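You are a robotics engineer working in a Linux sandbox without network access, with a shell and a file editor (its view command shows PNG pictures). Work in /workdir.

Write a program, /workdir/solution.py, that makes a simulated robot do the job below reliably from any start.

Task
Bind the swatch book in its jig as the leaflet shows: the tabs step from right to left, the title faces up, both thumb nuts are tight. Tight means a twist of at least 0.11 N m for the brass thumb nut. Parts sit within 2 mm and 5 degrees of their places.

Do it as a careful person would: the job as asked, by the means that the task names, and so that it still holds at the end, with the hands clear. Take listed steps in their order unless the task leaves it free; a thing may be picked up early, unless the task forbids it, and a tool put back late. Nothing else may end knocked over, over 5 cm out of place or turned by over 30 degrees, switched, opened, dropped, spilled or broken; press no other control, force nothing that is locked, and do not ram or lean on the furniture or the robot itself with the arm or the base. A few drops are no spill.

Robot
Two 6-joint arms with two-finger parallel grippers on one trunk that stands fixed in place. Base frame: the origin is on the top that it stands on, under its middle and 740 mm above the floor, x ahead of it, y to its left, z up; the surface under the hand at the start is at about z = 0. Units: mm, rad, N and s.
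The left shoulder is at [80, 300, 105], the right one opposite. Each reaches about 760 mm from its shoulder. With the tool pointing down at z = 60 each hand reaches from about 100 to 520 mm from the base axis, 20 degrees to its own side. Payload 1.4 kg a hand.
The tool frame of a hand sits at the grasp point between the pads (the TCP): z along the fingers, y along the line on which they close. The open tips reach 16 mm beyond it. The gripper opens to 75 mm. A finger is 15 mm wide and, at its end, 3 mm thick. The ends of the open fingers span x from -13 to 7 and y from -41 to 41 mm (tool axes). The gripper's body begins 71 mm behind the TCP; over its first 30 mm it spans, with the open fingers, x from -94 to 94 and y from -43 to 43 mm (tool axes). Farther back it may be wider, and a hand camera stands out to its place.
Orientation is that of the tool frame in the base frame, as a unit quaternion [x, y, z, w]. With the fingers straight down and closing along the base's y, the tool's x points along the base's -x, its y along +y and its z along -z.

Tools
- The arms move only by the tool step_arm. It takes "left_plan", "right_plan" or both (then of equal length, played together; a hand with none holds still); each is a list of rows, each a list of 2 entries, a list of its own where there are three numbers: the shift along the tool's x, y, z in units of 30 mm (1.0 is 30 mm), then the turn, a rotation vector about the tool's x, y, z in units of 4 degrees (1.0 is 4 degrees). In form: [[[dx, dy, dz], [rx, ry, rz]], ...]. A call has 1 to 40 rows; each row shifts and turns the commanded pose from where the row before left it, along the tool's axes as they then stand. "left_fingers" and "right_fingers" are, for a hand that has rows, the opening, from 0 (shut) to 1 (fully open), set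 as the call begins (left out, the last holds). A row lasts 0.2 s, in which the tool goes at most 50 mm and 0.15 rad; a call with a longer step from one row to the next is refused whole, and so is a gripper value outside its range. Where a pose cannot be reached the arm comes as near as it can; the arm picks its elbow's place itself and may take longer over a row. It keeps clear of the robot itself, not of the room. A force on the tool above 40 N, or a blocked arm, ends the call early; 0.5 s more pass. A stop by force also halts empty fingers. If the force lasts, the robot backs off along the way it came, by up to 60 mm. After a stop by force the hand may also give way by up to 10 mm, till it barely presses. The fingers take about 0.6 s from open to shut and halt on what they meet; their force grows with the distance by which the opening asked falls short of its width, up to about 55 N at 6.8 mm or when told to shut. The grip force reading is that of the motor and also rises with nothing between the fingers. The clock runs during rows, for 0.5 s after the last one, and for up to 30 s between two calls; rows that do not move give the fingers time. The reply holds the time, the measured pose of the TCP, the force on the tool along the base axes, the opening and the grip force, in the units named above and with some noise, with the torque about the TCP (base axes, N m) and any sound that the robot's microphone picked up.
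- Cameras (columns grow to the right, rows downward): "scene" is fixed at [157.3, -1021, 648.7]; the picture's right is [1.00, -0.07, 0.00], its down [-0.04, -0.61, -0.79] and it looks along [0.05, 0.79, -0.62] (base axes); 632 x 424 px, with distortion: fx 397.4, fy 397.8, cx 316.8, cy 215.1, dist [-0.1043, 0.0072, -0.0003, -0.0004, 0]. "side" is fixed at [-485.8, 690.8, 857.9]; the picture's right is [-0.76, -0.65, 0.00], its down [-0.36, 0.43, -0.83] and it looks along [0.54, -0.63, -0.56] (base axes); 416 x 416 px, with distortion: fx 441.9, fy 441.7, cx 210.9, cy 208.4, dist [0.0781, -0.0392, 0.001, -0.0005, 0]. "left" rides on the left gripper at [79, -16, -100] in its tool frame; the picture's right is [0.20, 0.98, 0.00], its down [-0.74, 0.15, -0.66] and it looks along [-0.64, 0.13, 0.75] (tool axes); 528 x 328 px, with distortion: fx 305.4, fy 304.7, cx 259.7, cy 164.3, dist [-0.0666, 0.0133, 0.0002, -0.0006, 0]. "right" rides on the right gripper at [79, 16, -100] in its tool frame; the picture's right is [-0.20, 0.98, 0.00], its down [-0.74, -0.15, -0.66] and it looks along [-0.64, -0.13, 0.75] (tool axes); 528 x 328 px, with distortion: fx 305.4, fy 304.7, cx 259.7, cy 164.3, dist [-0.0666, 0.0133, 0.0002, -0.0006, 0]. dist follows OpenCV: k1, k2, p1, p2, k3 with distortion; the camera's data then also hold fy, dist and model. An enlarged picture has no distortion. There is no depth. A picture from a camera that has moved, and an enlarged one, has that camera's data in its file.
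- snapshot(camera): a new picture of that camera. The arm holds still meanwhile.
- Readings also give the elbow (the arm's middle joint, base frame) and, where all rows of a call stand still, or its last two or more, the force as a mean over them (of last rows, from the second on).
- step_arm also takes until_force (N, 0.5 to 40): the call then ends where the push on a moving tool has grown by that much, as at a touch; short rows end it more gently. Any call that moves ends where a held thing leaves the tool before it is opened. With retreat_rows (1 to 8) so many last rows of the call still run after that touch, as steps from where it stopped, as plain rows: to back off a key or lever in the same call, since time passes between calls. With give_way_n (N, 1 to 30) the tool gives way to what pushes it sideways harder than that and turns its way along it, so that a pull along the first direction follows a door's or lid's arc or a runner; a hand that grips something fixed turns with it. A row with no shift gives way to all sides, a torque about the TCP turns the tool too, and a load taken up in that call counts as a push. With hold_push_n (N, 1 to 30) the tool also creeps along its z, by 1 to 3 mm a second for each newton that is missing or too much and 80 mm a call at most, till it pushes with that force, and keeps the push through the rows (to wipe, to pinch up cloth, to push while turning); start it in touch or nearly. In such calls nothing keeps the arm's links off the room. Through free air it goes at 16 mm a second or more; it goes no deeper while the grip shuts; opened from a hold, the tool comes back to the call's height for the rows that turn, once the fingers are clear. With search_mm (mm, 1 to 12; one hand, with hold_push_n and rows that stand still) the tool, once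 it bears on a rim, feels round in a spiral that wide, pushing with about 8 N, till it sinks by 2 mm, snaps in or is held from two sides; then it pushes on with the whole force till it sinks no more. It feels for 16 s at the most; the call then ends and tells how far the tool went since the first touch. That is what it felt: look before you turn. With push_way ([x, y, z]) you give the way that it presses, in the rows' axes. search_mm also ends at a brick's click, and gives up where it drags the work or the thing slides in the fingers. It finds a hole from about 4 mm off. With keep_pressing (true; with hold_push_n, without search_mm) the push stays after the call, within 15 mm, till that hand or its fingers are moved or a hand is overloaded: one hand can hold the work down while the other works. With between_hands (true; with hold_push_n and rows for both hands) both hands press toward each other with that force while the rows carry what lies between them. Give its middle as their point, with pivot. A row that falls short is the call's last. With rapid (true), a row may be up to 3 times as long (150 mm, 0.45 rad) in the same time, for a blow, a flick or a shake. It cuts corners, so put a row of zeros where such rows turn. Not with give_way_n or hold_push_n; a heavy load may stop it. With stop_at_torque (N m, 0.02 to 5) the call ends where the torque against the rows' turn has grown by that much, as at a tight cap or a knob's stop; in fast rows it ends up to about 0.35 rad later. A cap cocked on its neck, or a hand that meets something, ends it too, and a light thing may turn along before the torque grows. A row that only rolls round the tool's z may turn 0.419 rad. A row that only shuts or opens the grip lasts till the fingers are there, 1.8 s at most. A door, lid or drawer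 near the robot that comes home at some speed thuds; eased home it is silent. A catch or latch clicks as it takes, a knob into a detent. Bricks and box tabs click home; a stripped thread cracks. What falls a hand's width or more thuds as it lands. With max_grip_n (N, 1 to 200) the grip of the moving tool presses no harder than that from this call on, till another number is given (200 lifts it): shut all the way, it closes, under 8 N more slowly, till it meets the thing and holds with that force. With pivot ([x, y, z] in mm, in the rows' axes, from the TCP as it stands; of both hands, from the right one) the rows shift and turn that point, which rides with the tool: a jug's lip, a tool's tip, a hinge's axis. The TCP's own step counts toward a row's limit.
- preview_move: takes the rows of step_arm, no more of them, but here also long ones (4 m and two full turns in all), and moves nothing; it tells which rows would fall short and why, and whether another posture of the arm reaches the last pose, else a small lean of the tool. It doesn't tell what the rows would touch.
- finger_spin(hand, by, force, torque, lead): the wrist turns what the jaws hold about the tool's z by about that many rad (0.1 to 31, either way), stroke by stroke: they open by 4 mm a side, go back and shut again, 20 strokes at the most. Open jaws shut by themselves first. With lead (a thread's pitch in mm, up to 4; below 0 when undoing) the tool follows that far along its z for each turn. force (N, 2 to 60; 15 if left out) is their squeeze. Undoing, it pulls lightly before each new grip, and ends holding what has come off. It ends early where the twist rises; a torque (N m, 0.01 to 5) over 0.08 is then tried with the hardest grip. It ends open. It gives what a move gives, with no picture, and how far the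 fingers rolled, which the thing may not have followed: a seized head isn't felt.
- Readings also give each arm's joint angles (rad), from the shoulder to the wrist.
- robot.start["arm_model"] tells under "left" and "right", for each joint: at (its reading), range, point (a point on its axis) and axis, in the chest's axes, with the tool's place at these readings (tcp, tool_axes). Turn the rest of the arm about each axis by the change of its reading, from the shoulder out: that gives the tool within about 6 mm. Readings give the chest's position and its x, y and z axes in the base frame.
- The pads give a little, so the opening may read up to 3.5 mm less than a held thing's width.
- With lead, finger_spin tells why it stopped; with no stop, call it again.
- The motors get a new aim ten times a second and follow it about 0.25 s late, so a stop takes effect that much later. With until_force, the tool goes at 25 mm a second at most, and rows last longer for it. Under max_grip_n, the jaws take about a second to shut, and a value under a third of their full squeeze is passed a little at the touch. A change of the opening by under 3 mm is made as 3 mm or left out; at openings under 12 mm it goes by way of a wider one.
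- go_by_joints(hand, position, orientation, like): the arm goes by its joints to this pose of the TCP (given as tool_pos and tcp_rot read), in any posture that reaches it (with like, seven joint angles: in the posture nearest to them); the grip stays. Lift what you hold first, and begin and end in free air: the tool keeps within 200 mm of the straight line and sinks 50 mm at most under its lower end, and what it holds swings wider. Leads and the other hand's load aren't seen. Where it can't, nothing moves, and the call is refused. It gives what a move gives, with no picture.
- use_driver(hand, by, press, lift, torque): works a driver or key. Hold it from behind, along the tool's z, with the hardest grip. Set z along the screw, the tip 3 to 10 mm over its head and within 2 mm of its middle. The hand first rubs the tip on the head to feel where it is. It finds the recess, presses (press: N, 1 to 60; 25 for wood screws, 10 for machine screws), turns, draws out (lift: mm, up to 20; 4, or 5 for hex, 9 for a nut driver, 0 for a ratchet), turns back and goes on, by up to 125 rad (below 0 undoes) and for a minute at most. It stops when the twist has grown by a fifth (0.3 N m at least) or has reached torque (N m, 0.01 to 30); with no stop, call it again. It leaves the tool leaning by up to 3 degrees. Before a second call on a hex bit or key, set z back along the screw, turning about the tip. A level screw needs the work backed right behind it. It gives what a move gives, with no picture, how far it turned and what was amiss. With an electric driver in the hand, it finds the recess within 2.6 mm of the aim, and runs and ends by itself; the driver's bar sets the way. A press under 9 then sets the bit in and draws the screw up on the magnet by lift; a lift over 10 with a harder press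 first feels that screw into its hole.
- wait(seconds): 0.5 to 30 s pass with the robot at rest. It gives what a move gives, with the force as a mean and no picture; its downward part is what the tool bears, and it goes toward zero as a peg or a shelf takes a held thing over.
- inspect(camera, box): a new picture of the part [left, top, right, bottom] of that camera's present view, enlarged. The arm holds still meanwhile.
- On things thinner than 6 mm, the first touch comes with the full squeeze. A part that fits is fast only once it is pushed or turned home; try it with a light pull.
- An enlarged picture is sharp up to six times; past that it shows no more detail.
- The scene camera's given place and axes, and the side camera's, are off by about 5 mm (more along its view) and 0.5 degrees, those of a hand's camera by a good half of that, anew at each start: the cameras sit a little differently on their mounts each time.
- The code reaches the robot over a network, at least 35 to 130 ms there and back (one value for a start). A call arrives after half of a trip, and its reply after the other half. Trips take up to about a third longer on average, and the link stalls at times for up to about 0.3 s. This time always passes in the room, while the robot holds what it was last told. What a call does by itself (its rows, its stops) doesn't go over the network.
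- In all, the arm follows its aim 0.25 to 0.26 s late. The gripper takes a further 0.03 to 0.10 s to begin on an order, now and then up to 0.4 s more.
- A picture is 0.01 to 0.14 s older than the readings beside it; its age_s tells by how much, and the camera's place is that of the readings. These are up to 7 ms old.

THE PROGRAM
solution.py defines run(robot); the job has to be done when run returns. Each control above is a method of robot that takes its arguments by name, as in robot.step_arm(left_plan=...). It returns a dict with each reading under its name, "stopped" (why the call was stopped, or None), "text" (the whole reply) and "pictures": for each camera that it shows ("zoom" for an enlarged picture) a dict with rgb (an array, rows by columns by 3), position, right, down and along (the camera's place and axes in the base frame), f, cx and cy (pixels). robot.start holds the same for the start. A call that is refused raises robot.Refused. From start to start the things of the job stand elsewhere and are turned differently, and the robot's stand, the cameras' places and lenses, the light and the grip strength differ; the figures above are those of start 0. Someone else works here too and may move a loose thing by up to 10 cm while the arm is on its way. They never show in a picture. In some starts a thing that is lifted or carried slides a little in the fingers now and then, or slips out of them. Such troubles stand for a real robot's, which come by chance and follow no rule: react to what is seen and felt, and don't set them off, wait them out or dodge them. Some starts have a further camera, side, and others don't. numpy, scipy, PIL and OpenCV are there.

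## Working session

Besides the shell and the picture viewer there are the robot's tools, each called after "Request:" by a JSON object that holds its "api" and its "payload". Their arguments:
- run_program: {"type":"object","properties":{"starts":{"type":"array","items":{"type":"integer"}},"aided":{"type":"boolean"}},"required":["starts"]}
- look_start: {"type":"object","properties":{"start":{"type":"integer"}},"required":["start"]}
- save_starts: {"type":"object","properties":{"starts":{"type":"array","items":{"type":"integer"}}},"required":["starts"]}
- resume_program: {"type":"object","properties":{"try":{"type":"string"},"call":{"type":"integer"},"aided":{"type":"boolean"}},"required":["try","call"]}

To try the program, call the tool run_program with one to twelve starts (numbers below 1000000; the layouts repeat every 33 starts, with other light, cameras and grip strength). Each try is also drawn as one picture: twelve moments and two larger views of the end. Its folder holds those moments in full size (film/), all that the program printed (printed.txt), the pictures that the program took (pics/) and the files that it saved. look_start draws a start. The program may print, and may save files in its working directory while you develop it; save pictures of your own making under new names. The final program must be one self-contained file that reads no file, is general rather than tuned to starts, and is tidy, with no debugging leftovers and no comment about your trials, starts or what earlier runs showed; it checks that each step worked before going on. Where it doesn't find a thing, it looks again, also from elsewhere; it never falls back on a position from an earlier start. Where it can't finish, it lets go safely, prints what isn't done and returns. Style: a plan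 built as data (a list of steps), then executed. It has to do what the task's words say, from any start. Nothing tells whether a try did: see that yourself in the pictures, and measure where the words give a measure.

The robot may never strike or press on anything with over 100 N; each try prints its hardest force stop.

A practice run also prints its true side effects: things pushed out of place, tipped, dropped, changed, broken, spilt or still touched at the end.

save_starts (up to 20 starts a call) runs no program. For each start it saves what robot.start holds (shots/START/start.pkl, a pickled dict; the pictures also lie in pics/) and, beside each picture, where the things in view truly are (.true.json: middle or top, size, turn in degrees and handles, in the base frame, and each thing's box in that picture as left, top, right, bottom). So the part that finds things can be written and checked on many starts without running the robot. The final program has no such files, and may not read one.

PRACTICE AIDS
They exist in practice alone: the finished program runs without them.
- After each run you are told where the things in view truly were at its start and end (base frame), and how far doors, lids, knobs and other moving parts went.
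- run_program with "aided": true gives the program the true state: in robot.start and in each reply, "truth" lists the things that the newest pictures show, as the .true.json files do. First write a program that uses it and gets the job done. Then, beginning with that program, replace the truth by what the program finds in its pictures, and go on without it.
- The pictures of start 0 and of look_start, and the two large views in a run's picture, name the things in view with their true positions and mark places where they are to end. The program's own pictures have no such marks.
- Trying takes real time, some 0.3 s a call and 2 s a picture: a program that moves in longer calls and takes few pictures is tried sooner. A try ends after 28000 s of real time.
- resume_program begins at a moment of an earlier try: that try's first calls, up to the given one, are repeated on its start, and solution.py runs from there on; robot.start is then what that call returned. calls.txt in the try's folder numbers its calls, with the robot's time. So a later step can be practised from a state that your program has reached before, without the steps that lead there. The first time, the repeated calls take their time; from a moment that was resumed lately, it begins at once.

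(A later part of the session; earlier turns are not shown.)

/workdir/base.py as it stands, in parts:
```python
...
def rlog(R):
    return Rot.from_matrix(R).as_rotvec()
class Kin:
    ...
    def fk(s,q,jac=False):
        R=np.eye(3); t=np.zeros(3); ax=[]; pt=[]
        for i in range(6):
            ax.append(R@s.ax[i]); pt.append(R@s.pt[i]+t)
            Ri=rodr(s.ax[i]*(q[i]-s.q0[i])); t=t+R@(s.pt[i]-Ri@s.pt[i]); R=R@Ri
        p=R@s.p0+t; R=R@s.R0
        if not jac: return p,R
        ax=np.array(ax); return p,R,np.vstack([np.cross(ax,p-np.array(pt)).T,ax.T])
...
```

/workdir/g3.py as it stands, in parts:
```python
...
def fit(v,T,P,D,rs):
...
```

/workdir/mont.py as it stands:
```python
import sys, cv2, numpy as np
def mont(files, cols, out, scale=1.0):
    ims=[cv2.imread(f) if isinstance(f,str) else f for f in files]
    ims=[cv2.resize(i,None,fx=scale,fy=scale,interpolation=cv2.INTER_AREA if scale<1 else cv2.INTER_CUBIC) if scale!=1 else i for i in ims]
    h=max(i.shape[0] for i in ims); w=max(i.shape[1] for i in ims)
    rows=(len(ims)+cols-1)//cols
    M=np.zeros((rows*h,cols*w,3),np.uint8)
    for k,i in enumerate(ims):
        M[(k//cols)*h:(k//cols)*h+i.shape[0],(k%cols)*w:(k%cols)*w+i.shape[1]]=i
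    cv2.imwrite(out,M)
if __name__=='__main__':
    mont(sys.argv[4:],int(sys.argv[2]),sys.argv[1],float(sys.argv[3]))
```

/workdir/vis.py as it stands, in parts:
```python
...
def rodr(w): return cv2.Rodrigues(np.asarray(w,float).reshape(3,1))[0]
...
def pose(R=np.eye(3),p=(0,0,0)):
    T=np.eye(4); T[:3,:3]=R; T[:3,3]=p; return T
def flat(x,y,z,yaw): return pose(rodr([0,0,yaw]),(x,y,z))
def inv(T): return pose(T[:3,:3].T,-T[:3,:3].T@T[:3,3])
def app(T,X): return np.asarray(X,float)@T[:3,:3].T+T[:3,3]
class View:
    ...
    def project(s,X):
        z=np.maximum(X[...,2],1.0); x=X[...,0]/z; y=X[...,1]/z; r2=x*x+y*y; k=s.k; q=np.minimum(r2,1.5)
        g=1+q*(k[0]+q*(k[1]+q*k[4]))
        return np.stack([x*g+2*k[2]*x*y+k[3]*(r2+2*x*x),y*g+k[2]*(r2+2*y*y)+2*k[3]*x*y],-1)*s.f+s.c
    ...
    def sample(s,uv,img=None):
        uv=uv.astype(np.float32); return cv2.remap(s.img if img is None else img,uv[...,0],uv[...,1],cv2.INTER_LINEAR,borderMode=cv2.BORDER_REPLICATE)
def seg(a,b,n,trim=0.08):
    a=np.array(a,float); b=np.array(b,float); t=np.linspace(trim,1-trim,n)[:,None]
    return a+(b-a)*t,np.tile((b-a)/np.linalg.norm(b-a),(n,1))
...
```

View /workdir/start0/pics/000_scene.png

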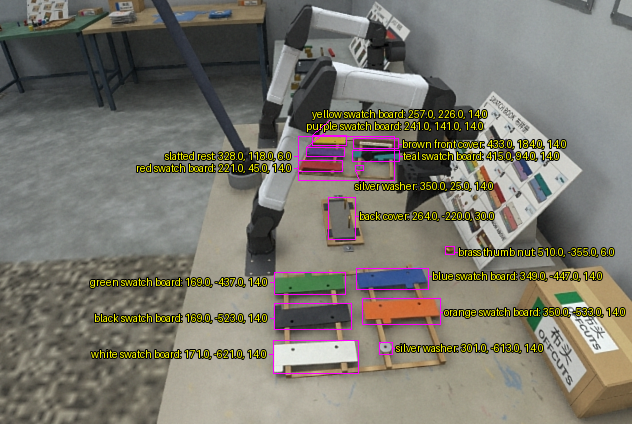

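```bash
cd /workdir; python3 lay.py | grep -v "^[0-9]" | cut -c1-420; ls runs runs/007_start0 runs/007_start0/pics | head -80; cat e3.py
```

```text
     blac(169,-523,-177) purp(241,141,169) blue(349,-447,2) teal(415,94,-10) gree(169,-437,-179) yell(257,226,171) oran(350,-533,-1) red(221,45,-13) whit(171,-621,0) brow(433,184,-13) silv(350,25,-101) silv(301,-613,-89) bras(517,-100,-174) bras(510,-355,-109) back(264,-220,-90) slat(328,118,-101)
     blac(252,-369,-159) purp(254,300,164) blue(399,-241,20) teal(425,240,-15) gree(225,-287,-161) yell(277,383,166) oran(426,-322,17) red(228,206,-18) whit(284,-461,18) brow(449,329,-18) silv(405,-414,-71) bras(408,-68,165) bras(397,-136,108) slat(340,270,-106) slat(340,-345,-71) leaf(653,-97,-88)
     blac(233,-277,177) purp(222,267,-173) blue(419,-217,-4) teal(402,278,8) gree(240,-191,175) yell(211,352,-171) oran(411,-303,-7) red(235,169,5) whit(225,-375,-6) brow(390,369,5) silv(363,192,-83) silv(355,-379,-95) bras(413,-60,-6) bras(379,-121,-160) slat(322,-290,-95) slat(312,272,-83)
     blac(236,-315,-164) purp(236,322,174) blue(393,-199,15) teal(414,291,-5) gree(215,-232,-166) yell(245,407,176) oran(414,-283,12) red(225,224,-8) whit(260,-410,13) brow(424,382,-8) silv(356,217,-96) silv(385,-373,-76) bras(435,78,157) bras(375,-16,18) slat(325,306,-96) slat(325,-299,-76)
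     blac(250,-519,178) purp(177,100,156) blue(435,-459,-3) teal(337,17,-23) gree(257,-434,176) yell(211,179,158) oran(429,-545,-6) red(138,10,-26) whit(243,-617,-5) brow(374,101,-26) silv(260,-37,-114) silv(373,-621,-94) bras(508,-212,168) bras(378,-280,47) slat(340,-532,-94) slat(257,58,-114)
     blac(197,-577,-158) purp(208,121,168) blue(340,-445,21) teal(382,73,-11) gree(167,-497,-160) yell(225,205,170) oran(370,-526,18) red(188,25,-14) whit(232,-669,19) brow(400,163,-14) silv(317,5,-102) silv(351,-618,-70) bras(464,-164,-173) bras(465,-232,-152) back(264,-220,-90) slat(295,97,-102)
     blac(201,-467,175) purp(165,77,-174) blue(389,-416,-6) teal(345,85,7) gree(212,-382,173) yell(155,162,-172) oran(378,-502,-9) red(176,-21,4) whit(189,-564,-8) brow(335,176,4) silv(304,0,-84) silv(319,-575,-97) bras(361,-156,55) bras(342,-262,171) slat(290,-484,-97) slat(255,81,-84)
     blac(173,-535,180) purp(241,107,168) blue(356,-468,-1) teal(414,56,-11) gree(177,-449,178) yell(259,191,170) oran(353,-554,-4) red(220,11,-14) whit(169,-633,-3) brow(434,146,-14) silv(348,-11,-102) silv(300,-632,-92) bras(447,-270,-178) bras(495,-398,-19) back(264,-220,-90) slat(328,82,-102)
     blac(133,-565,-158) purp(228,81,165) blue(278,-435,21) teal(399,21,-14) gree(104,-484,-160) yell(251,164,167) oran(307,-516,18) red(202,-14,-17) whit(166,-657,19) brow(423,110,-17) silv(329,-43,-105) silv(287,-608,-70) bras(394,-208,-68) bras(343,-215,136) back(264,-220,-90) leaf(645,-231,-91)
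     blac(255,-372,-172) purp(247,191,-161) blue(426,-278,7) teal(421,239,20) gree(245,-286,-174) yell(219,273,-159) oran(435,-364,4) red(279,99,17) whit(266,-469,5) brow(391,326,17) silv(400,147,-71) silv(394,-449,-84) bras(375,-57,-57) bras(430,-90,148) slat(334,215,-71) slat(345,-368,-84)
     blac(156,-586,-154) purp(195,109,156) blue(290,-445,25) teal(354,25,-23) gree(121,-508,-156) yell(229,188,158) oran(325,-523,22) red(154,20,-26) whit(196,-675,23) brow(392,109,-26) silv(276,-28,-114) silv(313,-617,-66) bras(352,-208,146) bras(399,-219,4) back(264,-220,-90) leaf(656,-255,-92)
     blac(223,-461,-159) purp(223,206,173) blue(368,-331,20) teal(401,173,-6) gree(194,-380,-161) yell(233,291,175) oran(397,-412,17) red(212,108,-9) whit(256,-553,18) brow(411,264,-9) silv(342,99,-97) silv(376,-504,-71) bras(508,57,154) bras(368,-219,16) slat(312,189,-97) slat(310,-436,-71)
     blac(218,-286,178) purp(250,334,-166) blue(404,-225,-3) teal(428,365,15) gree(225,-200,176) yell(230,418,-164) oran(397,-311,-6) red(273,239,12) whit(212,-384,-5) brow(406,455,12) silv(398,276,-76) silv(342,-387,-94) bras(361,-1,109) bras(442,-91,-104) slat(339,350,-76) slat(308,-298,-94)
     blac(225,-327,-172) purp(244,306,175) blue(397,-236,7) teal(423,279,-4) gree(217,-242,-174) yell(251,392,177) oran(405,-322,4) red(236,208,-7) whit(234,-425,5) brow(430,371,-7) silv(366,203,-95) silv(363,-406,-84) bras(379,-55,-149) bras(333,-52,82) slat(334,292,-95) slat(315,-324,-84)
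     blac(173,-502,174) purp(197,75,164) blue(362,-454,-7) teal(367,12,-15) gree(185,-417,172) yell(222,158,166) oran(349,-539,-10) red(169,-19,-18) whit(159,-599,-9) brow(393,101,-18) silv(296,-50,-106) silv(289,-611,-98) bras(398,-163,-47) bras(441,-269,-113) back(264,-220,-90) leaf(663,-241,-91)
     blac(218,-491,-169) purp(178,133,171) blue(385,-391,10) teal(354,93,-8) gree(205,-406,-171) yell(191,218,173) oran(397,-476,7) red(163,36,-11) whit(232,-588,8) brow(368,184,-11) silv(292,22,-99) silv(360,-563,-81) bras(443,-142,36) bras(417,-293,-166) back(264,-220,-90) slat(308,-484,-81)
     blac(175,-507,166) purp(242,128,176) blue(369,-486,-15) teal(421,104,-3) gree(199,-425,164) yell(248,214,178) oran(345,-569,-18) red(235,31,-6) whit(148,-601,-17) brow(427,196,-6) silv(365,28,-94) silv(274,-632,-106) bras(366,-173,10) bras(413,-223,102) back(264,-220,-90) slat(331,116,-94)
     blac(185,-529,179) purp(221,145,165) blue(368,-463,-2) teal(392,87,-14) gree(189,-443,177) yell(243,228,167) oran(364,-549,-5) red(196,50,-17) whit(180,-627,-4) brow(415,176,-17) silv(323,23,-105) silv(311,-627,-93) bras(374,-161,33) bras(490,-274,90) back(264,-220,-90) slat(306,116,-105)
     blac(212,-502,-176) purp(201,86,158) blue(390,-422,3) teal(363,6,-21) gree(210,-416,-178) yell(234,165,160) oran(393,-508,0) red(163,-5,-24) whit(216,-600,1) brow(398,91,-24) silv(286,-49,-112) silv(346,-589,-88) bras(455,-175,180) bras(391,-262,141) back(264,-220,-90) slat(303,-505,-88)
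     blac(189,-554,-157) purp(257,143,164) blue(330,-419,22) teal(427,82,-15) gree(158,-474,-159) yell(281,226,166) oran(361,-500,19) red(230,49,-18) whit(225,-645,20) brow(452,171,-18) silv(357,19,-106) silv(344,-592,-69) bras(405,-193,78) bras(437,-276,-157) back(264,-220,-90) slat(342,113,-106)
     blac(527,-463,-129) purp(165,20,-139) blue(591,-278,50) teal(308,129,42) gree(463,-406,-131) yell(108,84,-137) oran(655,-335,47) red(229,-54,39) whit(601,-527,48) brow(248,198,39) silv(323,36,-49) silv(683,-426,-41) bras(443,-98,-34) bras(495,-199,-99) bind(339,453,-48) slat(236,74,-49)
     blac(216,-291,-164) purp(267,272,-176) blue(372,-174,15) teal(447,272,5) gree(195,-208,-166) yell(261,357,-174) oran(393,-258,12) red(273,174,2) whit(241,-386,13) brow(441,363,2) silv(402,188,-86) silv(365,-348,-76) bras(348,-72,179) bras(468,-80,-34) slat(357,272,-86) slat(305,-274,-76)
     blac(174,-544,-172) purp(200,86,-163) blue(346,-452,7) teal(375,129,18) gree(166,-458,-174) yell(174,168,-161) oran(354,-538,4) red(229,-8,15) whit(184,-641,5) brow(347,216,15) silv(351,37,-73) silv(312,-622,-84) bras(452,-180,143) bras(374,-262,120) back(264,-220,-90) leaf(640,-235,-88)
     blac(163,-488,175) purp(203,95,-173) blue(350,-436,-6) teal(383,105,8) gree(173,-403,173) yell(193,180,-171) oran(340,-521,-9) red(215,-2,5) whit(151,-586,-8) brow(372,196,5) silv(343,19,-83) silv(281,-595,-97) bras(421,-256,-115) bras(449,-169,-85) back(264,-220,-90) slat(293,100,-83)
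     blac(271,-270,-172) purp(245,325,172) blue(443,-179,7) teal(422,289,-7) gree(263,-185,-174) yell(257,411,174) oran(451,-264,4) red(231,228,-10) whit(281,-368,5) brow(434,380,-10) silv(361,216,-98) silv(410,-349,-84) bras(392,-12,-145) bras(351,-70,162) slat(333,307,-98) slat(361,-267,-84)
     blac(178,-532,-179) purp(233,83,-166) blue(359,-461,0) teal(410,116,15) gree(179,-446,179) yell(211,166,-164) oran(358,-547,-3) red(257,-12,12) whit(177,-630,-2) brow(388,205,12) silv(382,26,-76) silv(307,-626,-91) bras(412,-226,-137) bras(331,-236,125) back(264,-220,-90) slat(322,100,-76)
     blac(183,-491,-169) purp(260,88,-177) blue(350,-390,10) teal(440,85,4) gree(170,-406,-171) yell(255,174,-175) oran(363,-475,7) red(264,-10,1) whit(199,-588,8) brow(436,177,1) silv(394,3,-87) silv(326,-562,-81) bras(504,-141,-35) bras(422,-250,-148) back(264,-220,-90) slat(350,87,-87)
     blac(230,-270,-174) purp(252,345,168) blue(404,-184,5) teal(425,295,-11) gree(224,-184,-176) yell(269,429,170) oran(410,-269,2) red(231,249,-14) whit(237,-368,3) brow(444,385,-14) silv(359,228,-102) silv(366,-353,-86) bras(504,5,-105) slat(338,320,-102) slat(320,-270,-86) clot(675,-410,-88)
     blac(240,-281,174) purp(238,311,165) blue(429,-232,-7) teal(410,254,-14) gree(252,-196,172) yell(260,394,167) oran(417,-317,-10) red(214,216,-17) whit(228,-378,-9) brow(433,343,-17) silv(341,189,-105) silv(357,-390,-98) bras(432,37,-67) bras(369,37,-133) slat(324,282,-105) slat(329,-299,-98)
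     blac(272,-437,180) purp(263,186,-165) blue(456,-371,-1) teal(440,223,16) gree(276,-351,178) yell(240,269,-163) oran(452,-457,-4) red(289,92,13) whit(268,-535,-3) brow(416,312,13) silv(413,132,-75) silv(398,-534,-92) bras(489,-40,11) bras(408,-120,-100) slat(352,205,-75) slat(362,-447,-92)
     blac(186,-513,161) purp(260,113,179) blue(381,-508,-20) teal(440,100,0) gree(217,-433,159) yell(261,199,-179) oran(350,-589,-23) red(259,15,-3) whit(151,-605,-22) brow(441,192,-3) silv(390,20,-91) silv(275,-646,-111) bras(327,-186,-106) bras(481,-257,-108) back(264,-220,-90) slat(350,106,-91)
     blac(43,-544,-170) purp(171,35,-171) blue(211,-445,9) teal(351,51,10) gree(31,-459,-172) yell(158,120,-169) oran(222,-530,6) red(186,-62,7) whit(57,-641,7) brow(337,142,7) silv(314,-35,-81) silv(185,-616,-82) bras(350,-159,72) bras(300,-202,-115) leaf(549,-221,-90) bind(610,230,-93)
     blac(188,-512,179) purp(243,138,167) blue(372,-448,-2) teal(415,85,-12) gree(193,-426,177) yell(262,222,169) oran(367,-534,-5) red(220,43,-15) whit(183,-610,-4) brow(436,175,-15) silv(348,19,-103) silv(313,-611,-93) bras(456,-117,-119) bras(352,-240,-12) back(264,-220,-90) slat(329,112,-103)
runs:
003_start1
004_start0
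005_start0
006_start0
006_start5
007_start0
007_start5
007_start8
008_start0
008_start8

runs/007_start0:
calls.txt
e3.pkl
film
film.png
pics
printed.txt
solution.py

runs/007_start0/pics:
000_left.json
000_left.png
000_right.json
000_right.png
000_scene.json
000_scene.png
000_side.json
000_side.png
004_right.json
004_right.png
009_right.json
009_right.png
010_zoom.json
010_zoom.png
011_zoom.json
011_zoom.png
012_zoom.json
012_zoom.png
013_zoom.json
013_zoom.png
017_right.json
017_right.png
022_right.json
022_right.png
027_right.json
027_right.png
028_zoom.json
028_zoom.png
029_zoom.json
029_zoom.png
030_zoom.json
030_zoom.png
031_zoom.json
031_zoom.png
035_right.json
035_right.png
040_right.json
040_right.png
045_right.json
045_right.png
050_right.json
050_right.png
054_right.json
054_right.png
059_right.json
059_right.png
063_right.json
063_right.png
068_right.json
068_right.png
072_right.json
072_right.png
076_right.json
076_right.png
080_right.json
080_right.png
084_right.json
084_right.png
def run(robot):
    A=Arm(robot,'right'); L=Arm(robot,'left'); data=[]
    T={t['name']:t for t in robot.start['truth']}
    def snap(a,tag,zooms=()):
        r=a.r.wait(seconds=0.5); a.take(r)
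        p=robot.snapshot(camera=a.side)['pictures'][a.side]
        zs=[robot.inspect(camera=a.side,box=list(b))['pictures']['zoom'] for b in zooms]
        data.append(dict(tag=tag,side=a.side,pic=p,zooms=zs,p=a.p,R=a.R,q=a.q,cp=a.cp,cR=a.cR,gap=a.gap))
    J=np.array([264,-220,0.])
    quad=[(130,0,290,100),(240,0,400,100),(130,70,290,170),(240,70,400,170)]
    for yaw,off,z in [(180,0,130),(180,0,90),(220,10,110),(270,30,120),(270,50,90),(270,20,80),(300,30,110),(140,20,120),(95,40,110),(95,20,85),(180,-30,170),(180,60,60)]:
        a=np.radians(yaw)
        A.go([A.cp[0],A.cp[1],max(z,A.cp[2])])
        A.go(J+[off*np.cos(a),off*np.sin(a),z],down(yaw))
        snap(A,'jig',quad if (yaw,z) in((180,90),(270,90)) else ())
    A.go(A.cp+[0,0,50])
    for arm,names in ((A,['blue swatch board','orange swatch board','white swatch board','black swatch board','green swatch board']),(L,['brown front cover','teal swatch board','red swatch board','purple swatch board','yellow swatch board'])):
        for n in names:
            t=T[n]; yaw=t['yaw']%180+(180 if t['yaw']%180<90 else 0); a=np.radians(yaw)
            if n.startswith('white'): yaw=170; a=np.radians(yaw)
            for off,z in ((30,90),(5,55)):
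                arm.go(np.array(t['centre'][:2]+[0])+[off*np.cos(a),off*np.sin(a),z],down(yaw))
                snap(arm,n)
            arm.go(arm.cp+[0,0,40])
    for t in robot.start['truth']:
        if 'washer' in t['name'] or 'nut' in t['name']:
            c=np.array(t['centre']); arm=L if c[1]>0 else A
            b=np.array([60,300 if arm is L else -300]); yaw=np.degrees(np.arctan2(*(b-c[:2])[::-1])); a=np.radians(yaw)
            off=10+max(0,np.linalg.norm(b-c[:2])-430)
            arm.go(c+[off*np.cos(a),off*np.sin(a),70],down(yaw))
            arm.go(c+[off*np.cos(a),off*np.sin(a),45],down(yaw))
            p=robot.snapshot(camera=arm.side)['pictures'][arm.side]; u=proj(p,c)
            snap(arm,t['name'],[[int(v) for v in (u[0]-70,max(0,u[1]-44),u[0]+70,max(0,u[1]-44)+88)]])
            arm.go(arm.cp+[0,0,40])
    pickle.dump((data,robot.start['truth']),open('e3.pkl','wb'))
```

View /workdir/v/m.png

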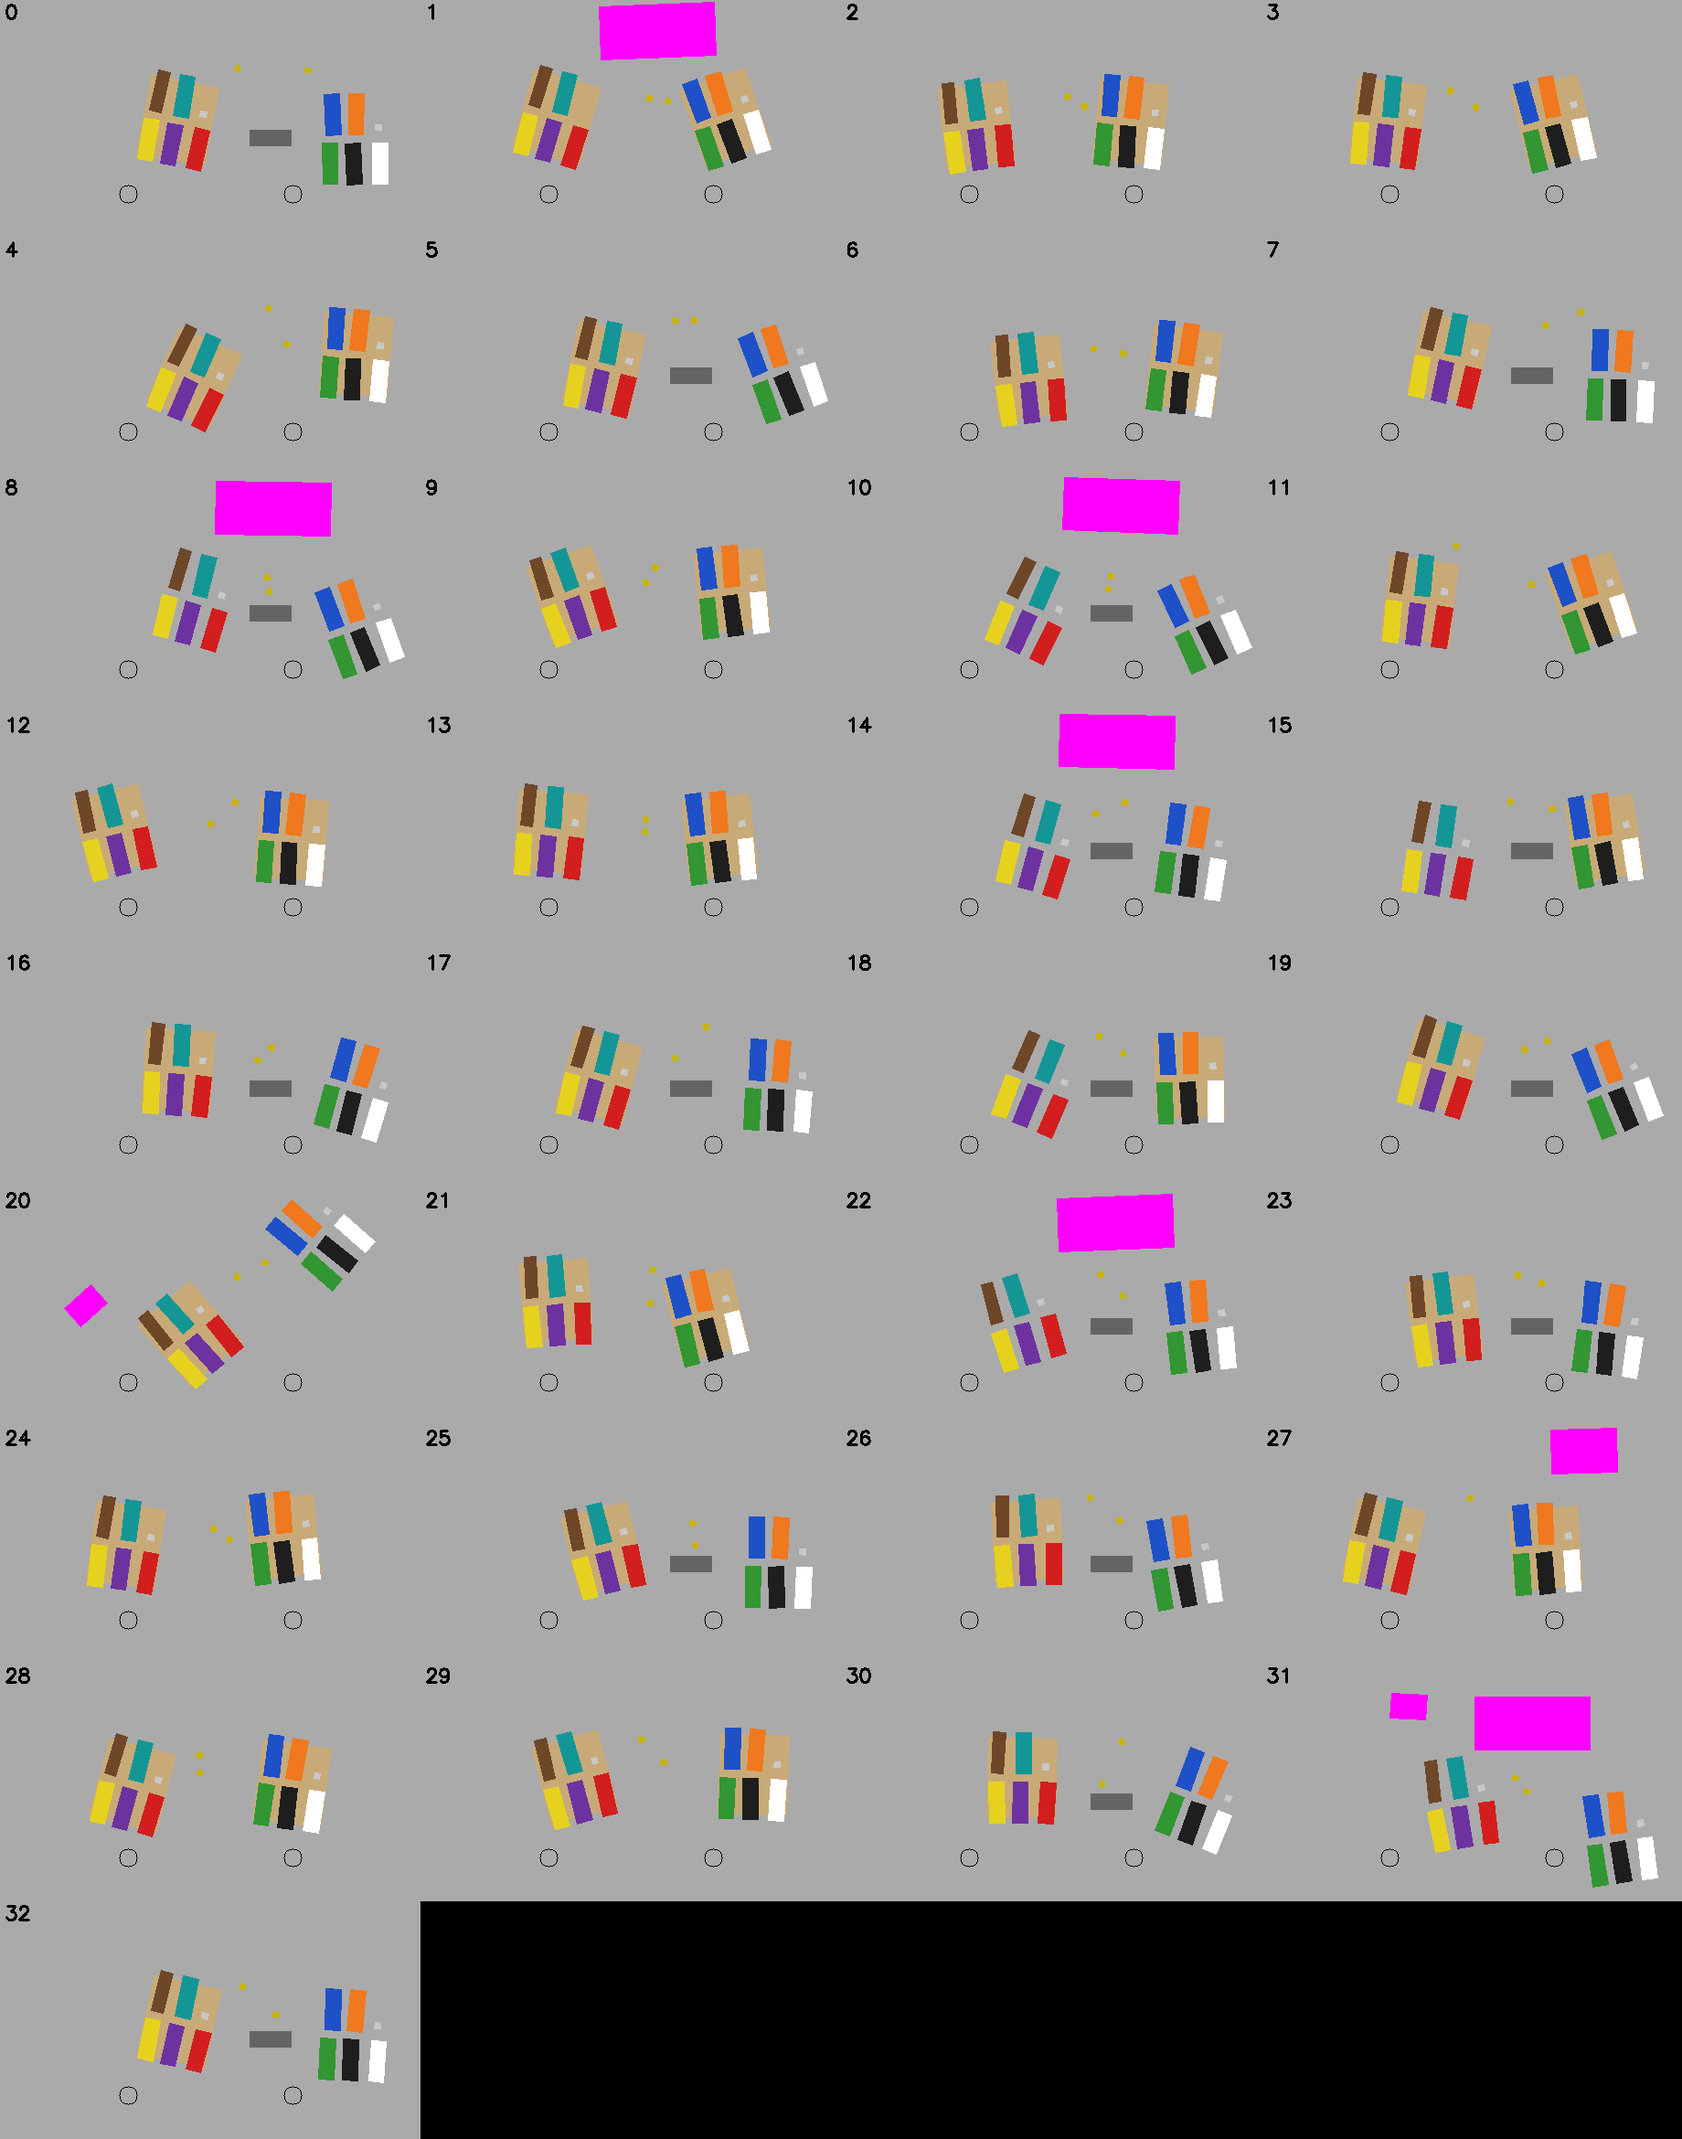

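```bash
cd /workdir; cat > a5.py <<'E'
from base import *
for run in '08':
    K=Kin(pickle.load(open(f'shots/{run}/start.pkl','rb')),'right'); log=pickle.load(open(f'runs/008_start{run}/e4.pkl','rb'))
    for mode in 'ABCDE':
        E=[];D=[]
        for m,q,t,q2,up,dn in log:
            if m==mode:
                p,R=K.fk(t); p2,R2=K.fk(q2); E.append(np.r_[p2-p,1000*rlog(R2@R.T)]); p0,R0=K.fk(q); D.append(np.r_[p-p0,1000*rlog(R@R0.T)])
        E=np.array(E); print(run,mode,'mean',E.mean(0),'std',E.std(0),'step',np.std(D,0))
E
python3 a5.py
python3 - <<'E'
import pickle,cv2,numpy as np
from mont import mont
d,_=pickle.load(open('/workdir/runs/007_start5/e3.pkl','rb'))
ims=[x['pic']['rgb'][...,::-1] for x in d]
mont([ims[i] for i in (1,4,5,9,12,13,18,20,21,22,23,25,32,34,35)],3,'/workdir/v/m.png')
E
```

```text
0 A mean [-0.02  0.89 -0.02  1.66 -0.3   1.5 ] std [1.26 0.9  1.23 3.65 4.83 4.02] step [ 2.84  3.09  2.56 11.83 14.68 12.07]
0 B mean [ 0.02  0.32 -0.39  0.66  0.45  0.65] std [1.19 1.25 0.91 6.13 5.89 7.21] step [ 2.36  2.49  2.24  9.99  9.21 10.04]
0 C mean [ 1.57  1.37  0.94  3.37 -7.93  0.44] std [0.78 0.72 0.66 2.22 1.88 2.07] step [ 2.43  2.26  2.27  8.57 11.49 12.46]
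0 D mean [-0.08  0.82 -0.95  1.47 -0.86  1.02] std [1.22 0.73 0.91 3.46 5.01 3.2 ] step [ 2.12  2.58  2.05 10.39 11.33 11.09]
0 E mean [ 1.02  1.26 -0.98  7.02 -1.26  4.5 ] std [0.89 0.57 0.67 1.89 2.13 2.16] step [ 2.35  1.82  2.61 10.22 10.84  9.96]
8 A mean [ 0.16  0.11 -0.28  0.38 -0.09  0.08] std [1.   1.15 1.05 5.6  4.77 5.12] step [ 2.77  2.62  2.23 10.5  13.82 11.22]
8 B mean [ 0.37  0.09 -0.03  0.53 -0.78  0.95] std [1.33 1.39 0.88 6.73 6.33 7.32] step [ 1.92  2.43  2.76 10.59 10.5  11.98]
8 C mean [  1.78  -0.23   2.1    2.27 -10.66  -0.28] std [0.8  0.77 0.68 1.9  2.21 1.92] step [ 2.64  2.49  2.01  8.53 12.   12.22]
8 D mean [ 0.23 -0.02  0.37  0.42 -2.52  0.78] std [1.04 0.97 1.16 3.33 5.41 2.76] step [ 2.14  2.73  2.27 10.96 11.63 12.13]
8 E mean [ 0.35  0.23  1.21  8.61 -2.28  5.47] std [0.76 0.59 0.62 1.95 2.39 2.24] step [ 2.59  1.85  2.46  7.44 11.19  7.68]
```

View /workdir/v/m.png

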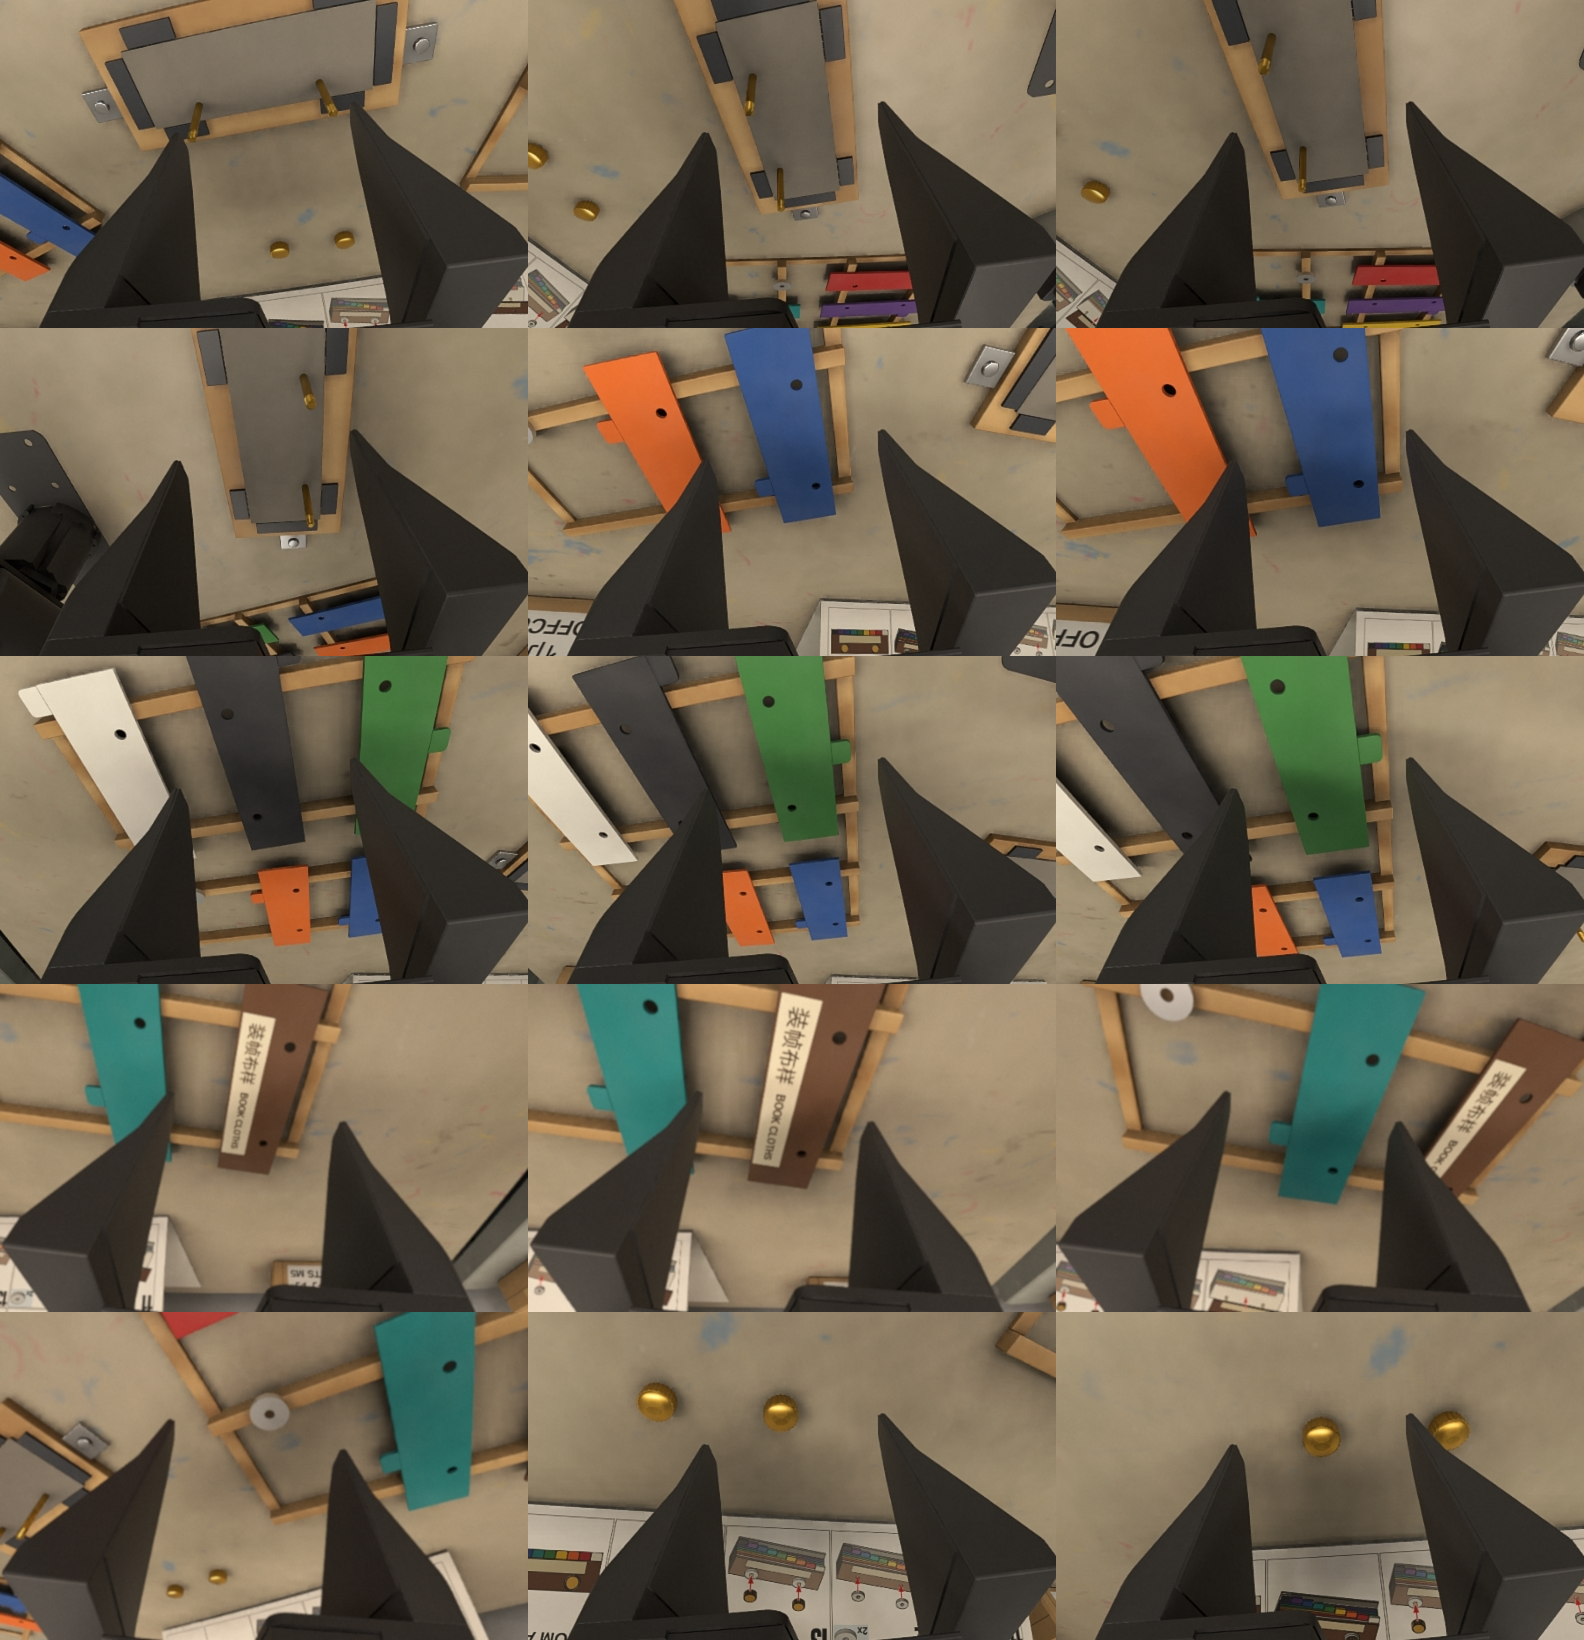

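```bash
cd /workdir; cat > b1.py <<'E'
from vis import *
from mont import mont
from g3 import fit,dark
def bmodel(eye):
    S=[]
    for a,b,n,nr in (((-75,-22),(75,-22),40,(0,-1)),((75,-22),(75,22),14,(1,0)),((75,22),(-75,22),40,(0,1)),((-75,22),(-75,-22),14,(-1,0))):
        z=0 if (eye[:2]-a)@nr>0 else 3
        S.append(seg((*a,z),(*b,z),n,0.03))
    return np.vstack([s[0] for s in S]),np.vstack([s[1] for s in S])
ims=[];out=[]
for run in '058':
    d,truth=pickle.load(open(f'runs/007_start{run}/e3.pkl','rb')); TT={t['name']:t for t in truth}
    for x in d[12:32]:
        t=TT[x['tag']]; v=View(x['pic']); W=flat(*t['centre'][:2],12,np.radians(t['yaw']))@flat(0,0 if 'cover' in x['tag'] else 6,0,0)
        T0=inv(v.T)@W; P,D=bmodel(inv(T0)[:3,3]); best=None
        for dx in (-.06,-.03,0,.03,.06):
          for dy in (-.06,-.03,0,.03,.06):
            T,inl,ok,u,n=fit(v,pose(rodr([dx,dy,0]))@T0,P,D,[10,6,3,1.5])
            if best is None or inl.sum()>best[1].sum(): best=(T,inl,ok,u,n)
        T,inl,ok,u,n=best; E=v.T@T
        print(run,x['tag'][:6],inl.sum(),ok.sum(),E[:3,3]-W[:3,3],np.degrees(rlog(E[:3,:3]@W[:3,:3].T)))
        X,Y=np.meshgrid(np.arange(-85,85,.25),-np.arange(-30,42,.25)); o=v.sample(v.project(app(T,np.dstack([X,Y,0*X+3]))))[...,::-1].astype(np.uint8).copy()
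        out.append((run,x,T,inl.sum(),ok.sum()))
        for px in range(-80,81,10): o[::4,int((px+85)*4)]=255
        for py in (-34,-22,0,10,22): o[int((30-py)*4),::4]=255
        if run=='5' and len(out)%2: ims.append(o)
mont(ims,2,'v/m.png'); pickle.dump(out,open('obs_b.pkl','wb'))
E
python3 b1.py
```

```text
0 blue s 106 108 [ 3.7   1.75 -2.05] [ 1.36  2.   -1.86]
0 blue s 89 92 [ 4.41  2.67 -1.18] [ 1.15  1.4  -1.68]
0 orange 91 93 [ 3.6   3.61 -1.15] [ 1.85  1.19 -1.76]
0 orange 91 92 [ 5.58  2.97 -0.71] [ 1.45  1.07 -1.71]
0 white  106 108 [7.48 2.99 2.5 ] [ 0.82 -0.58 -1.65]
0 white  84 84 [8.54 3.41 1.82] [ 1.25 -0.16 -1.64]
0 black  102 108 [9.07 4.38 0.99] [ 1.03  0.7  -1.46]
0 black  90 90 [8.26 4.19 0.18] [ 1.23  0.84 -1.73]
0 green  89 93 [ 7.07  6.23 -0.47] [ 1.92  0.97 -1.63]
0 green  86 88 [ 6.2   4.48 -0.76] [ 1.56  0.75 -1.58]
0 brown  97 108 [ 0.61  4.45 -6.47] [-1.44  1.52  1.08]
0 brown  85 93 [ 6.07  3.51 -5.73] [0.25 3.21 1.35]
0 teal s 93 97 [ 0.13  6.   -1.89] [0.76 3.24 1.26]
0 teal s 87 92 [ 2.06  5.44 -1.42] [0.54 2.91 1.21]
0 red sw 103 108 [ 4.1   9.4  -0.35] [1.46 2.81 1.16]
0 red sw 87 89 [5.18 8.72 0.11] [1.38 2.89 1.24]
0 purple 98 102 [ 1.86  7.95 -1.63] [1.25 3.23 1.22]
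0 purple 81 81 [ 1.52  6.31 -1.08] [0.95 2.55 1.23]
0 yellow 84 88 [-2.16  3.04 -1.18] [-0.03  3.18  1.15]
0 yellow 79 83 [ 0.22  2.06 -0.36] [0.35 3.13 1.2 ]
5 blue s 92 97 [-6.02 -3.15  1.79] [-2.15  1.82 -0.73]
5 blue s 79 83 [-5.14 -0.19  2.41] [-1.96  1.33 -0.59]
5 orange 80 83 [-8.13 -1.06  2.09] [-1.54  1.51 -0.82]
5 orange 81 83 [-4.87  1.3   2.34] [-1.8   1.26 -0.6 ]
5 white  78 79 [-6.61  3.25  4.06] [-0.23  2.39 -0.27]
5 white  77 77 [-4.47  3.16  4.88] [-0.54  2.2  -0.22]
5 black  26 63 [ 6.09 -1.38 11.02] [-2.94  7.02 -5.5 ]
5 black  22 38 [14.61 12.63  3.27] [-0.13 -1.28 -5.  ]
5 green  87 88 [-9.31 -0.09  3.73] [-1.19  2.41 -0.91]
5 green  81 106 [20.56 10.5   2.77] [-1.62  1.72 -0.46]
5 brown  91 98 [ 0.02  3.34 -6.05] [-0.8   2.47 -0.51]
5 brown  86 91 [ 4.76  4.2  -5.27] [ 0.2   3.52 -0.17]
5 teal s 99 104 [-0.17  5.83 -2.51] [ 1.09  3.65 -0.28]
5 teal s 89 94 [ 2.13  5.95 -1.4 ] [ 0.64  3.21 -0.29]
5 red sw 103 108 [ 4.53 10.65 -1.52] [ 2.43  2.73 -0.38]
5 red sw 85 89 [ 5.57 10.55 -0.86] [ 2.08  2.29 -0.4 ]
5 purple 94 98 [-0.5   9.15 -1.32] [ 1.22  2.18 -0.32]
5 purple 84 87 [ 1.99  8.04 -1.16] [ 1.65  2.75 -0.26]
5 yellow 85 89 [-3.05  5.35 -0.99] [ 0.76  3.53 -0.32]
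5 yellow 84 108 [27.99 -0.85 -2.42] [ 3.15  2.72 -0.4 ]
8 blue s 104 108 [-1.06  7.64 -2.48] [ 1.16  2.74 -1.59]
8 blue s 75 76 [-1.09  8.02 -1.48] [ 1.76  2.36 -1.42]
8 orange 94 95 [-0.39  9.56 -2.72] [ 1.64  2.27 -1.68]
8 orange 85 86 [ 1.    9.6  -1.93] [ 1.45  1.95 -1.49]
8 white  83 85 [ 7.21 12.37  1.13] [ 3.25  1.1  -1.34]
8 white  69 69 [ 8.28 11.22  2.03] [ 3.48  1.26 -1.19]
8 black  103 108 [ 3.97 11.36  1.07] [ 2.03  0.39 -1.54]
8 black  86 92 [ 6.07 11.31  0.25] [ 1.87  1.58 -1.5 ]
8 green  104 108 [ 5.83 12.67 -0.54] [ 3.15  0.2  -1.57]
8 green  88 92 [ 6.33 11.14 -1.27] [ 2.41  1.21 -1.4 ]
8 brown  86 108 [ 7.58 -9.44 -1.57] [-2.04 -2.98 -0.04]
8 brown  83 92 [ 3.86 -7.74 -2.41] [-2.77 -4.73 -0.23]
8 teal s 89 94 [ -3.29 -14.12   4.77] [-3.9  -3.84 -0.3 ]
8 teal s 85 90 [ -0.04 -13.28   3.56] [-3.74 -4.25 -0.47]
8 red sw 57 108 [19.26 15.32 -4.  ] [14.13 -9.64  1.94]
8 red sw 34 101 [10.71 -9.83  2.53] [-2.03  8.89 -0.29]
8 purple 41 108 [ 4.29 -7.88 -4.46] [-5.9  -4.69 -0.63]
8 purple 39 94 [ 11.69 -13.2    0.76] [-2.57  6.86 -1.21]
8 yellow 93 97 [ -2.88 -12.3    4.48] [-2.98 -4.07 -0.31]
8 yellow 70 89 [  5.07 -11.24  13.25] [ 0.24  0.45 -1.09]
```

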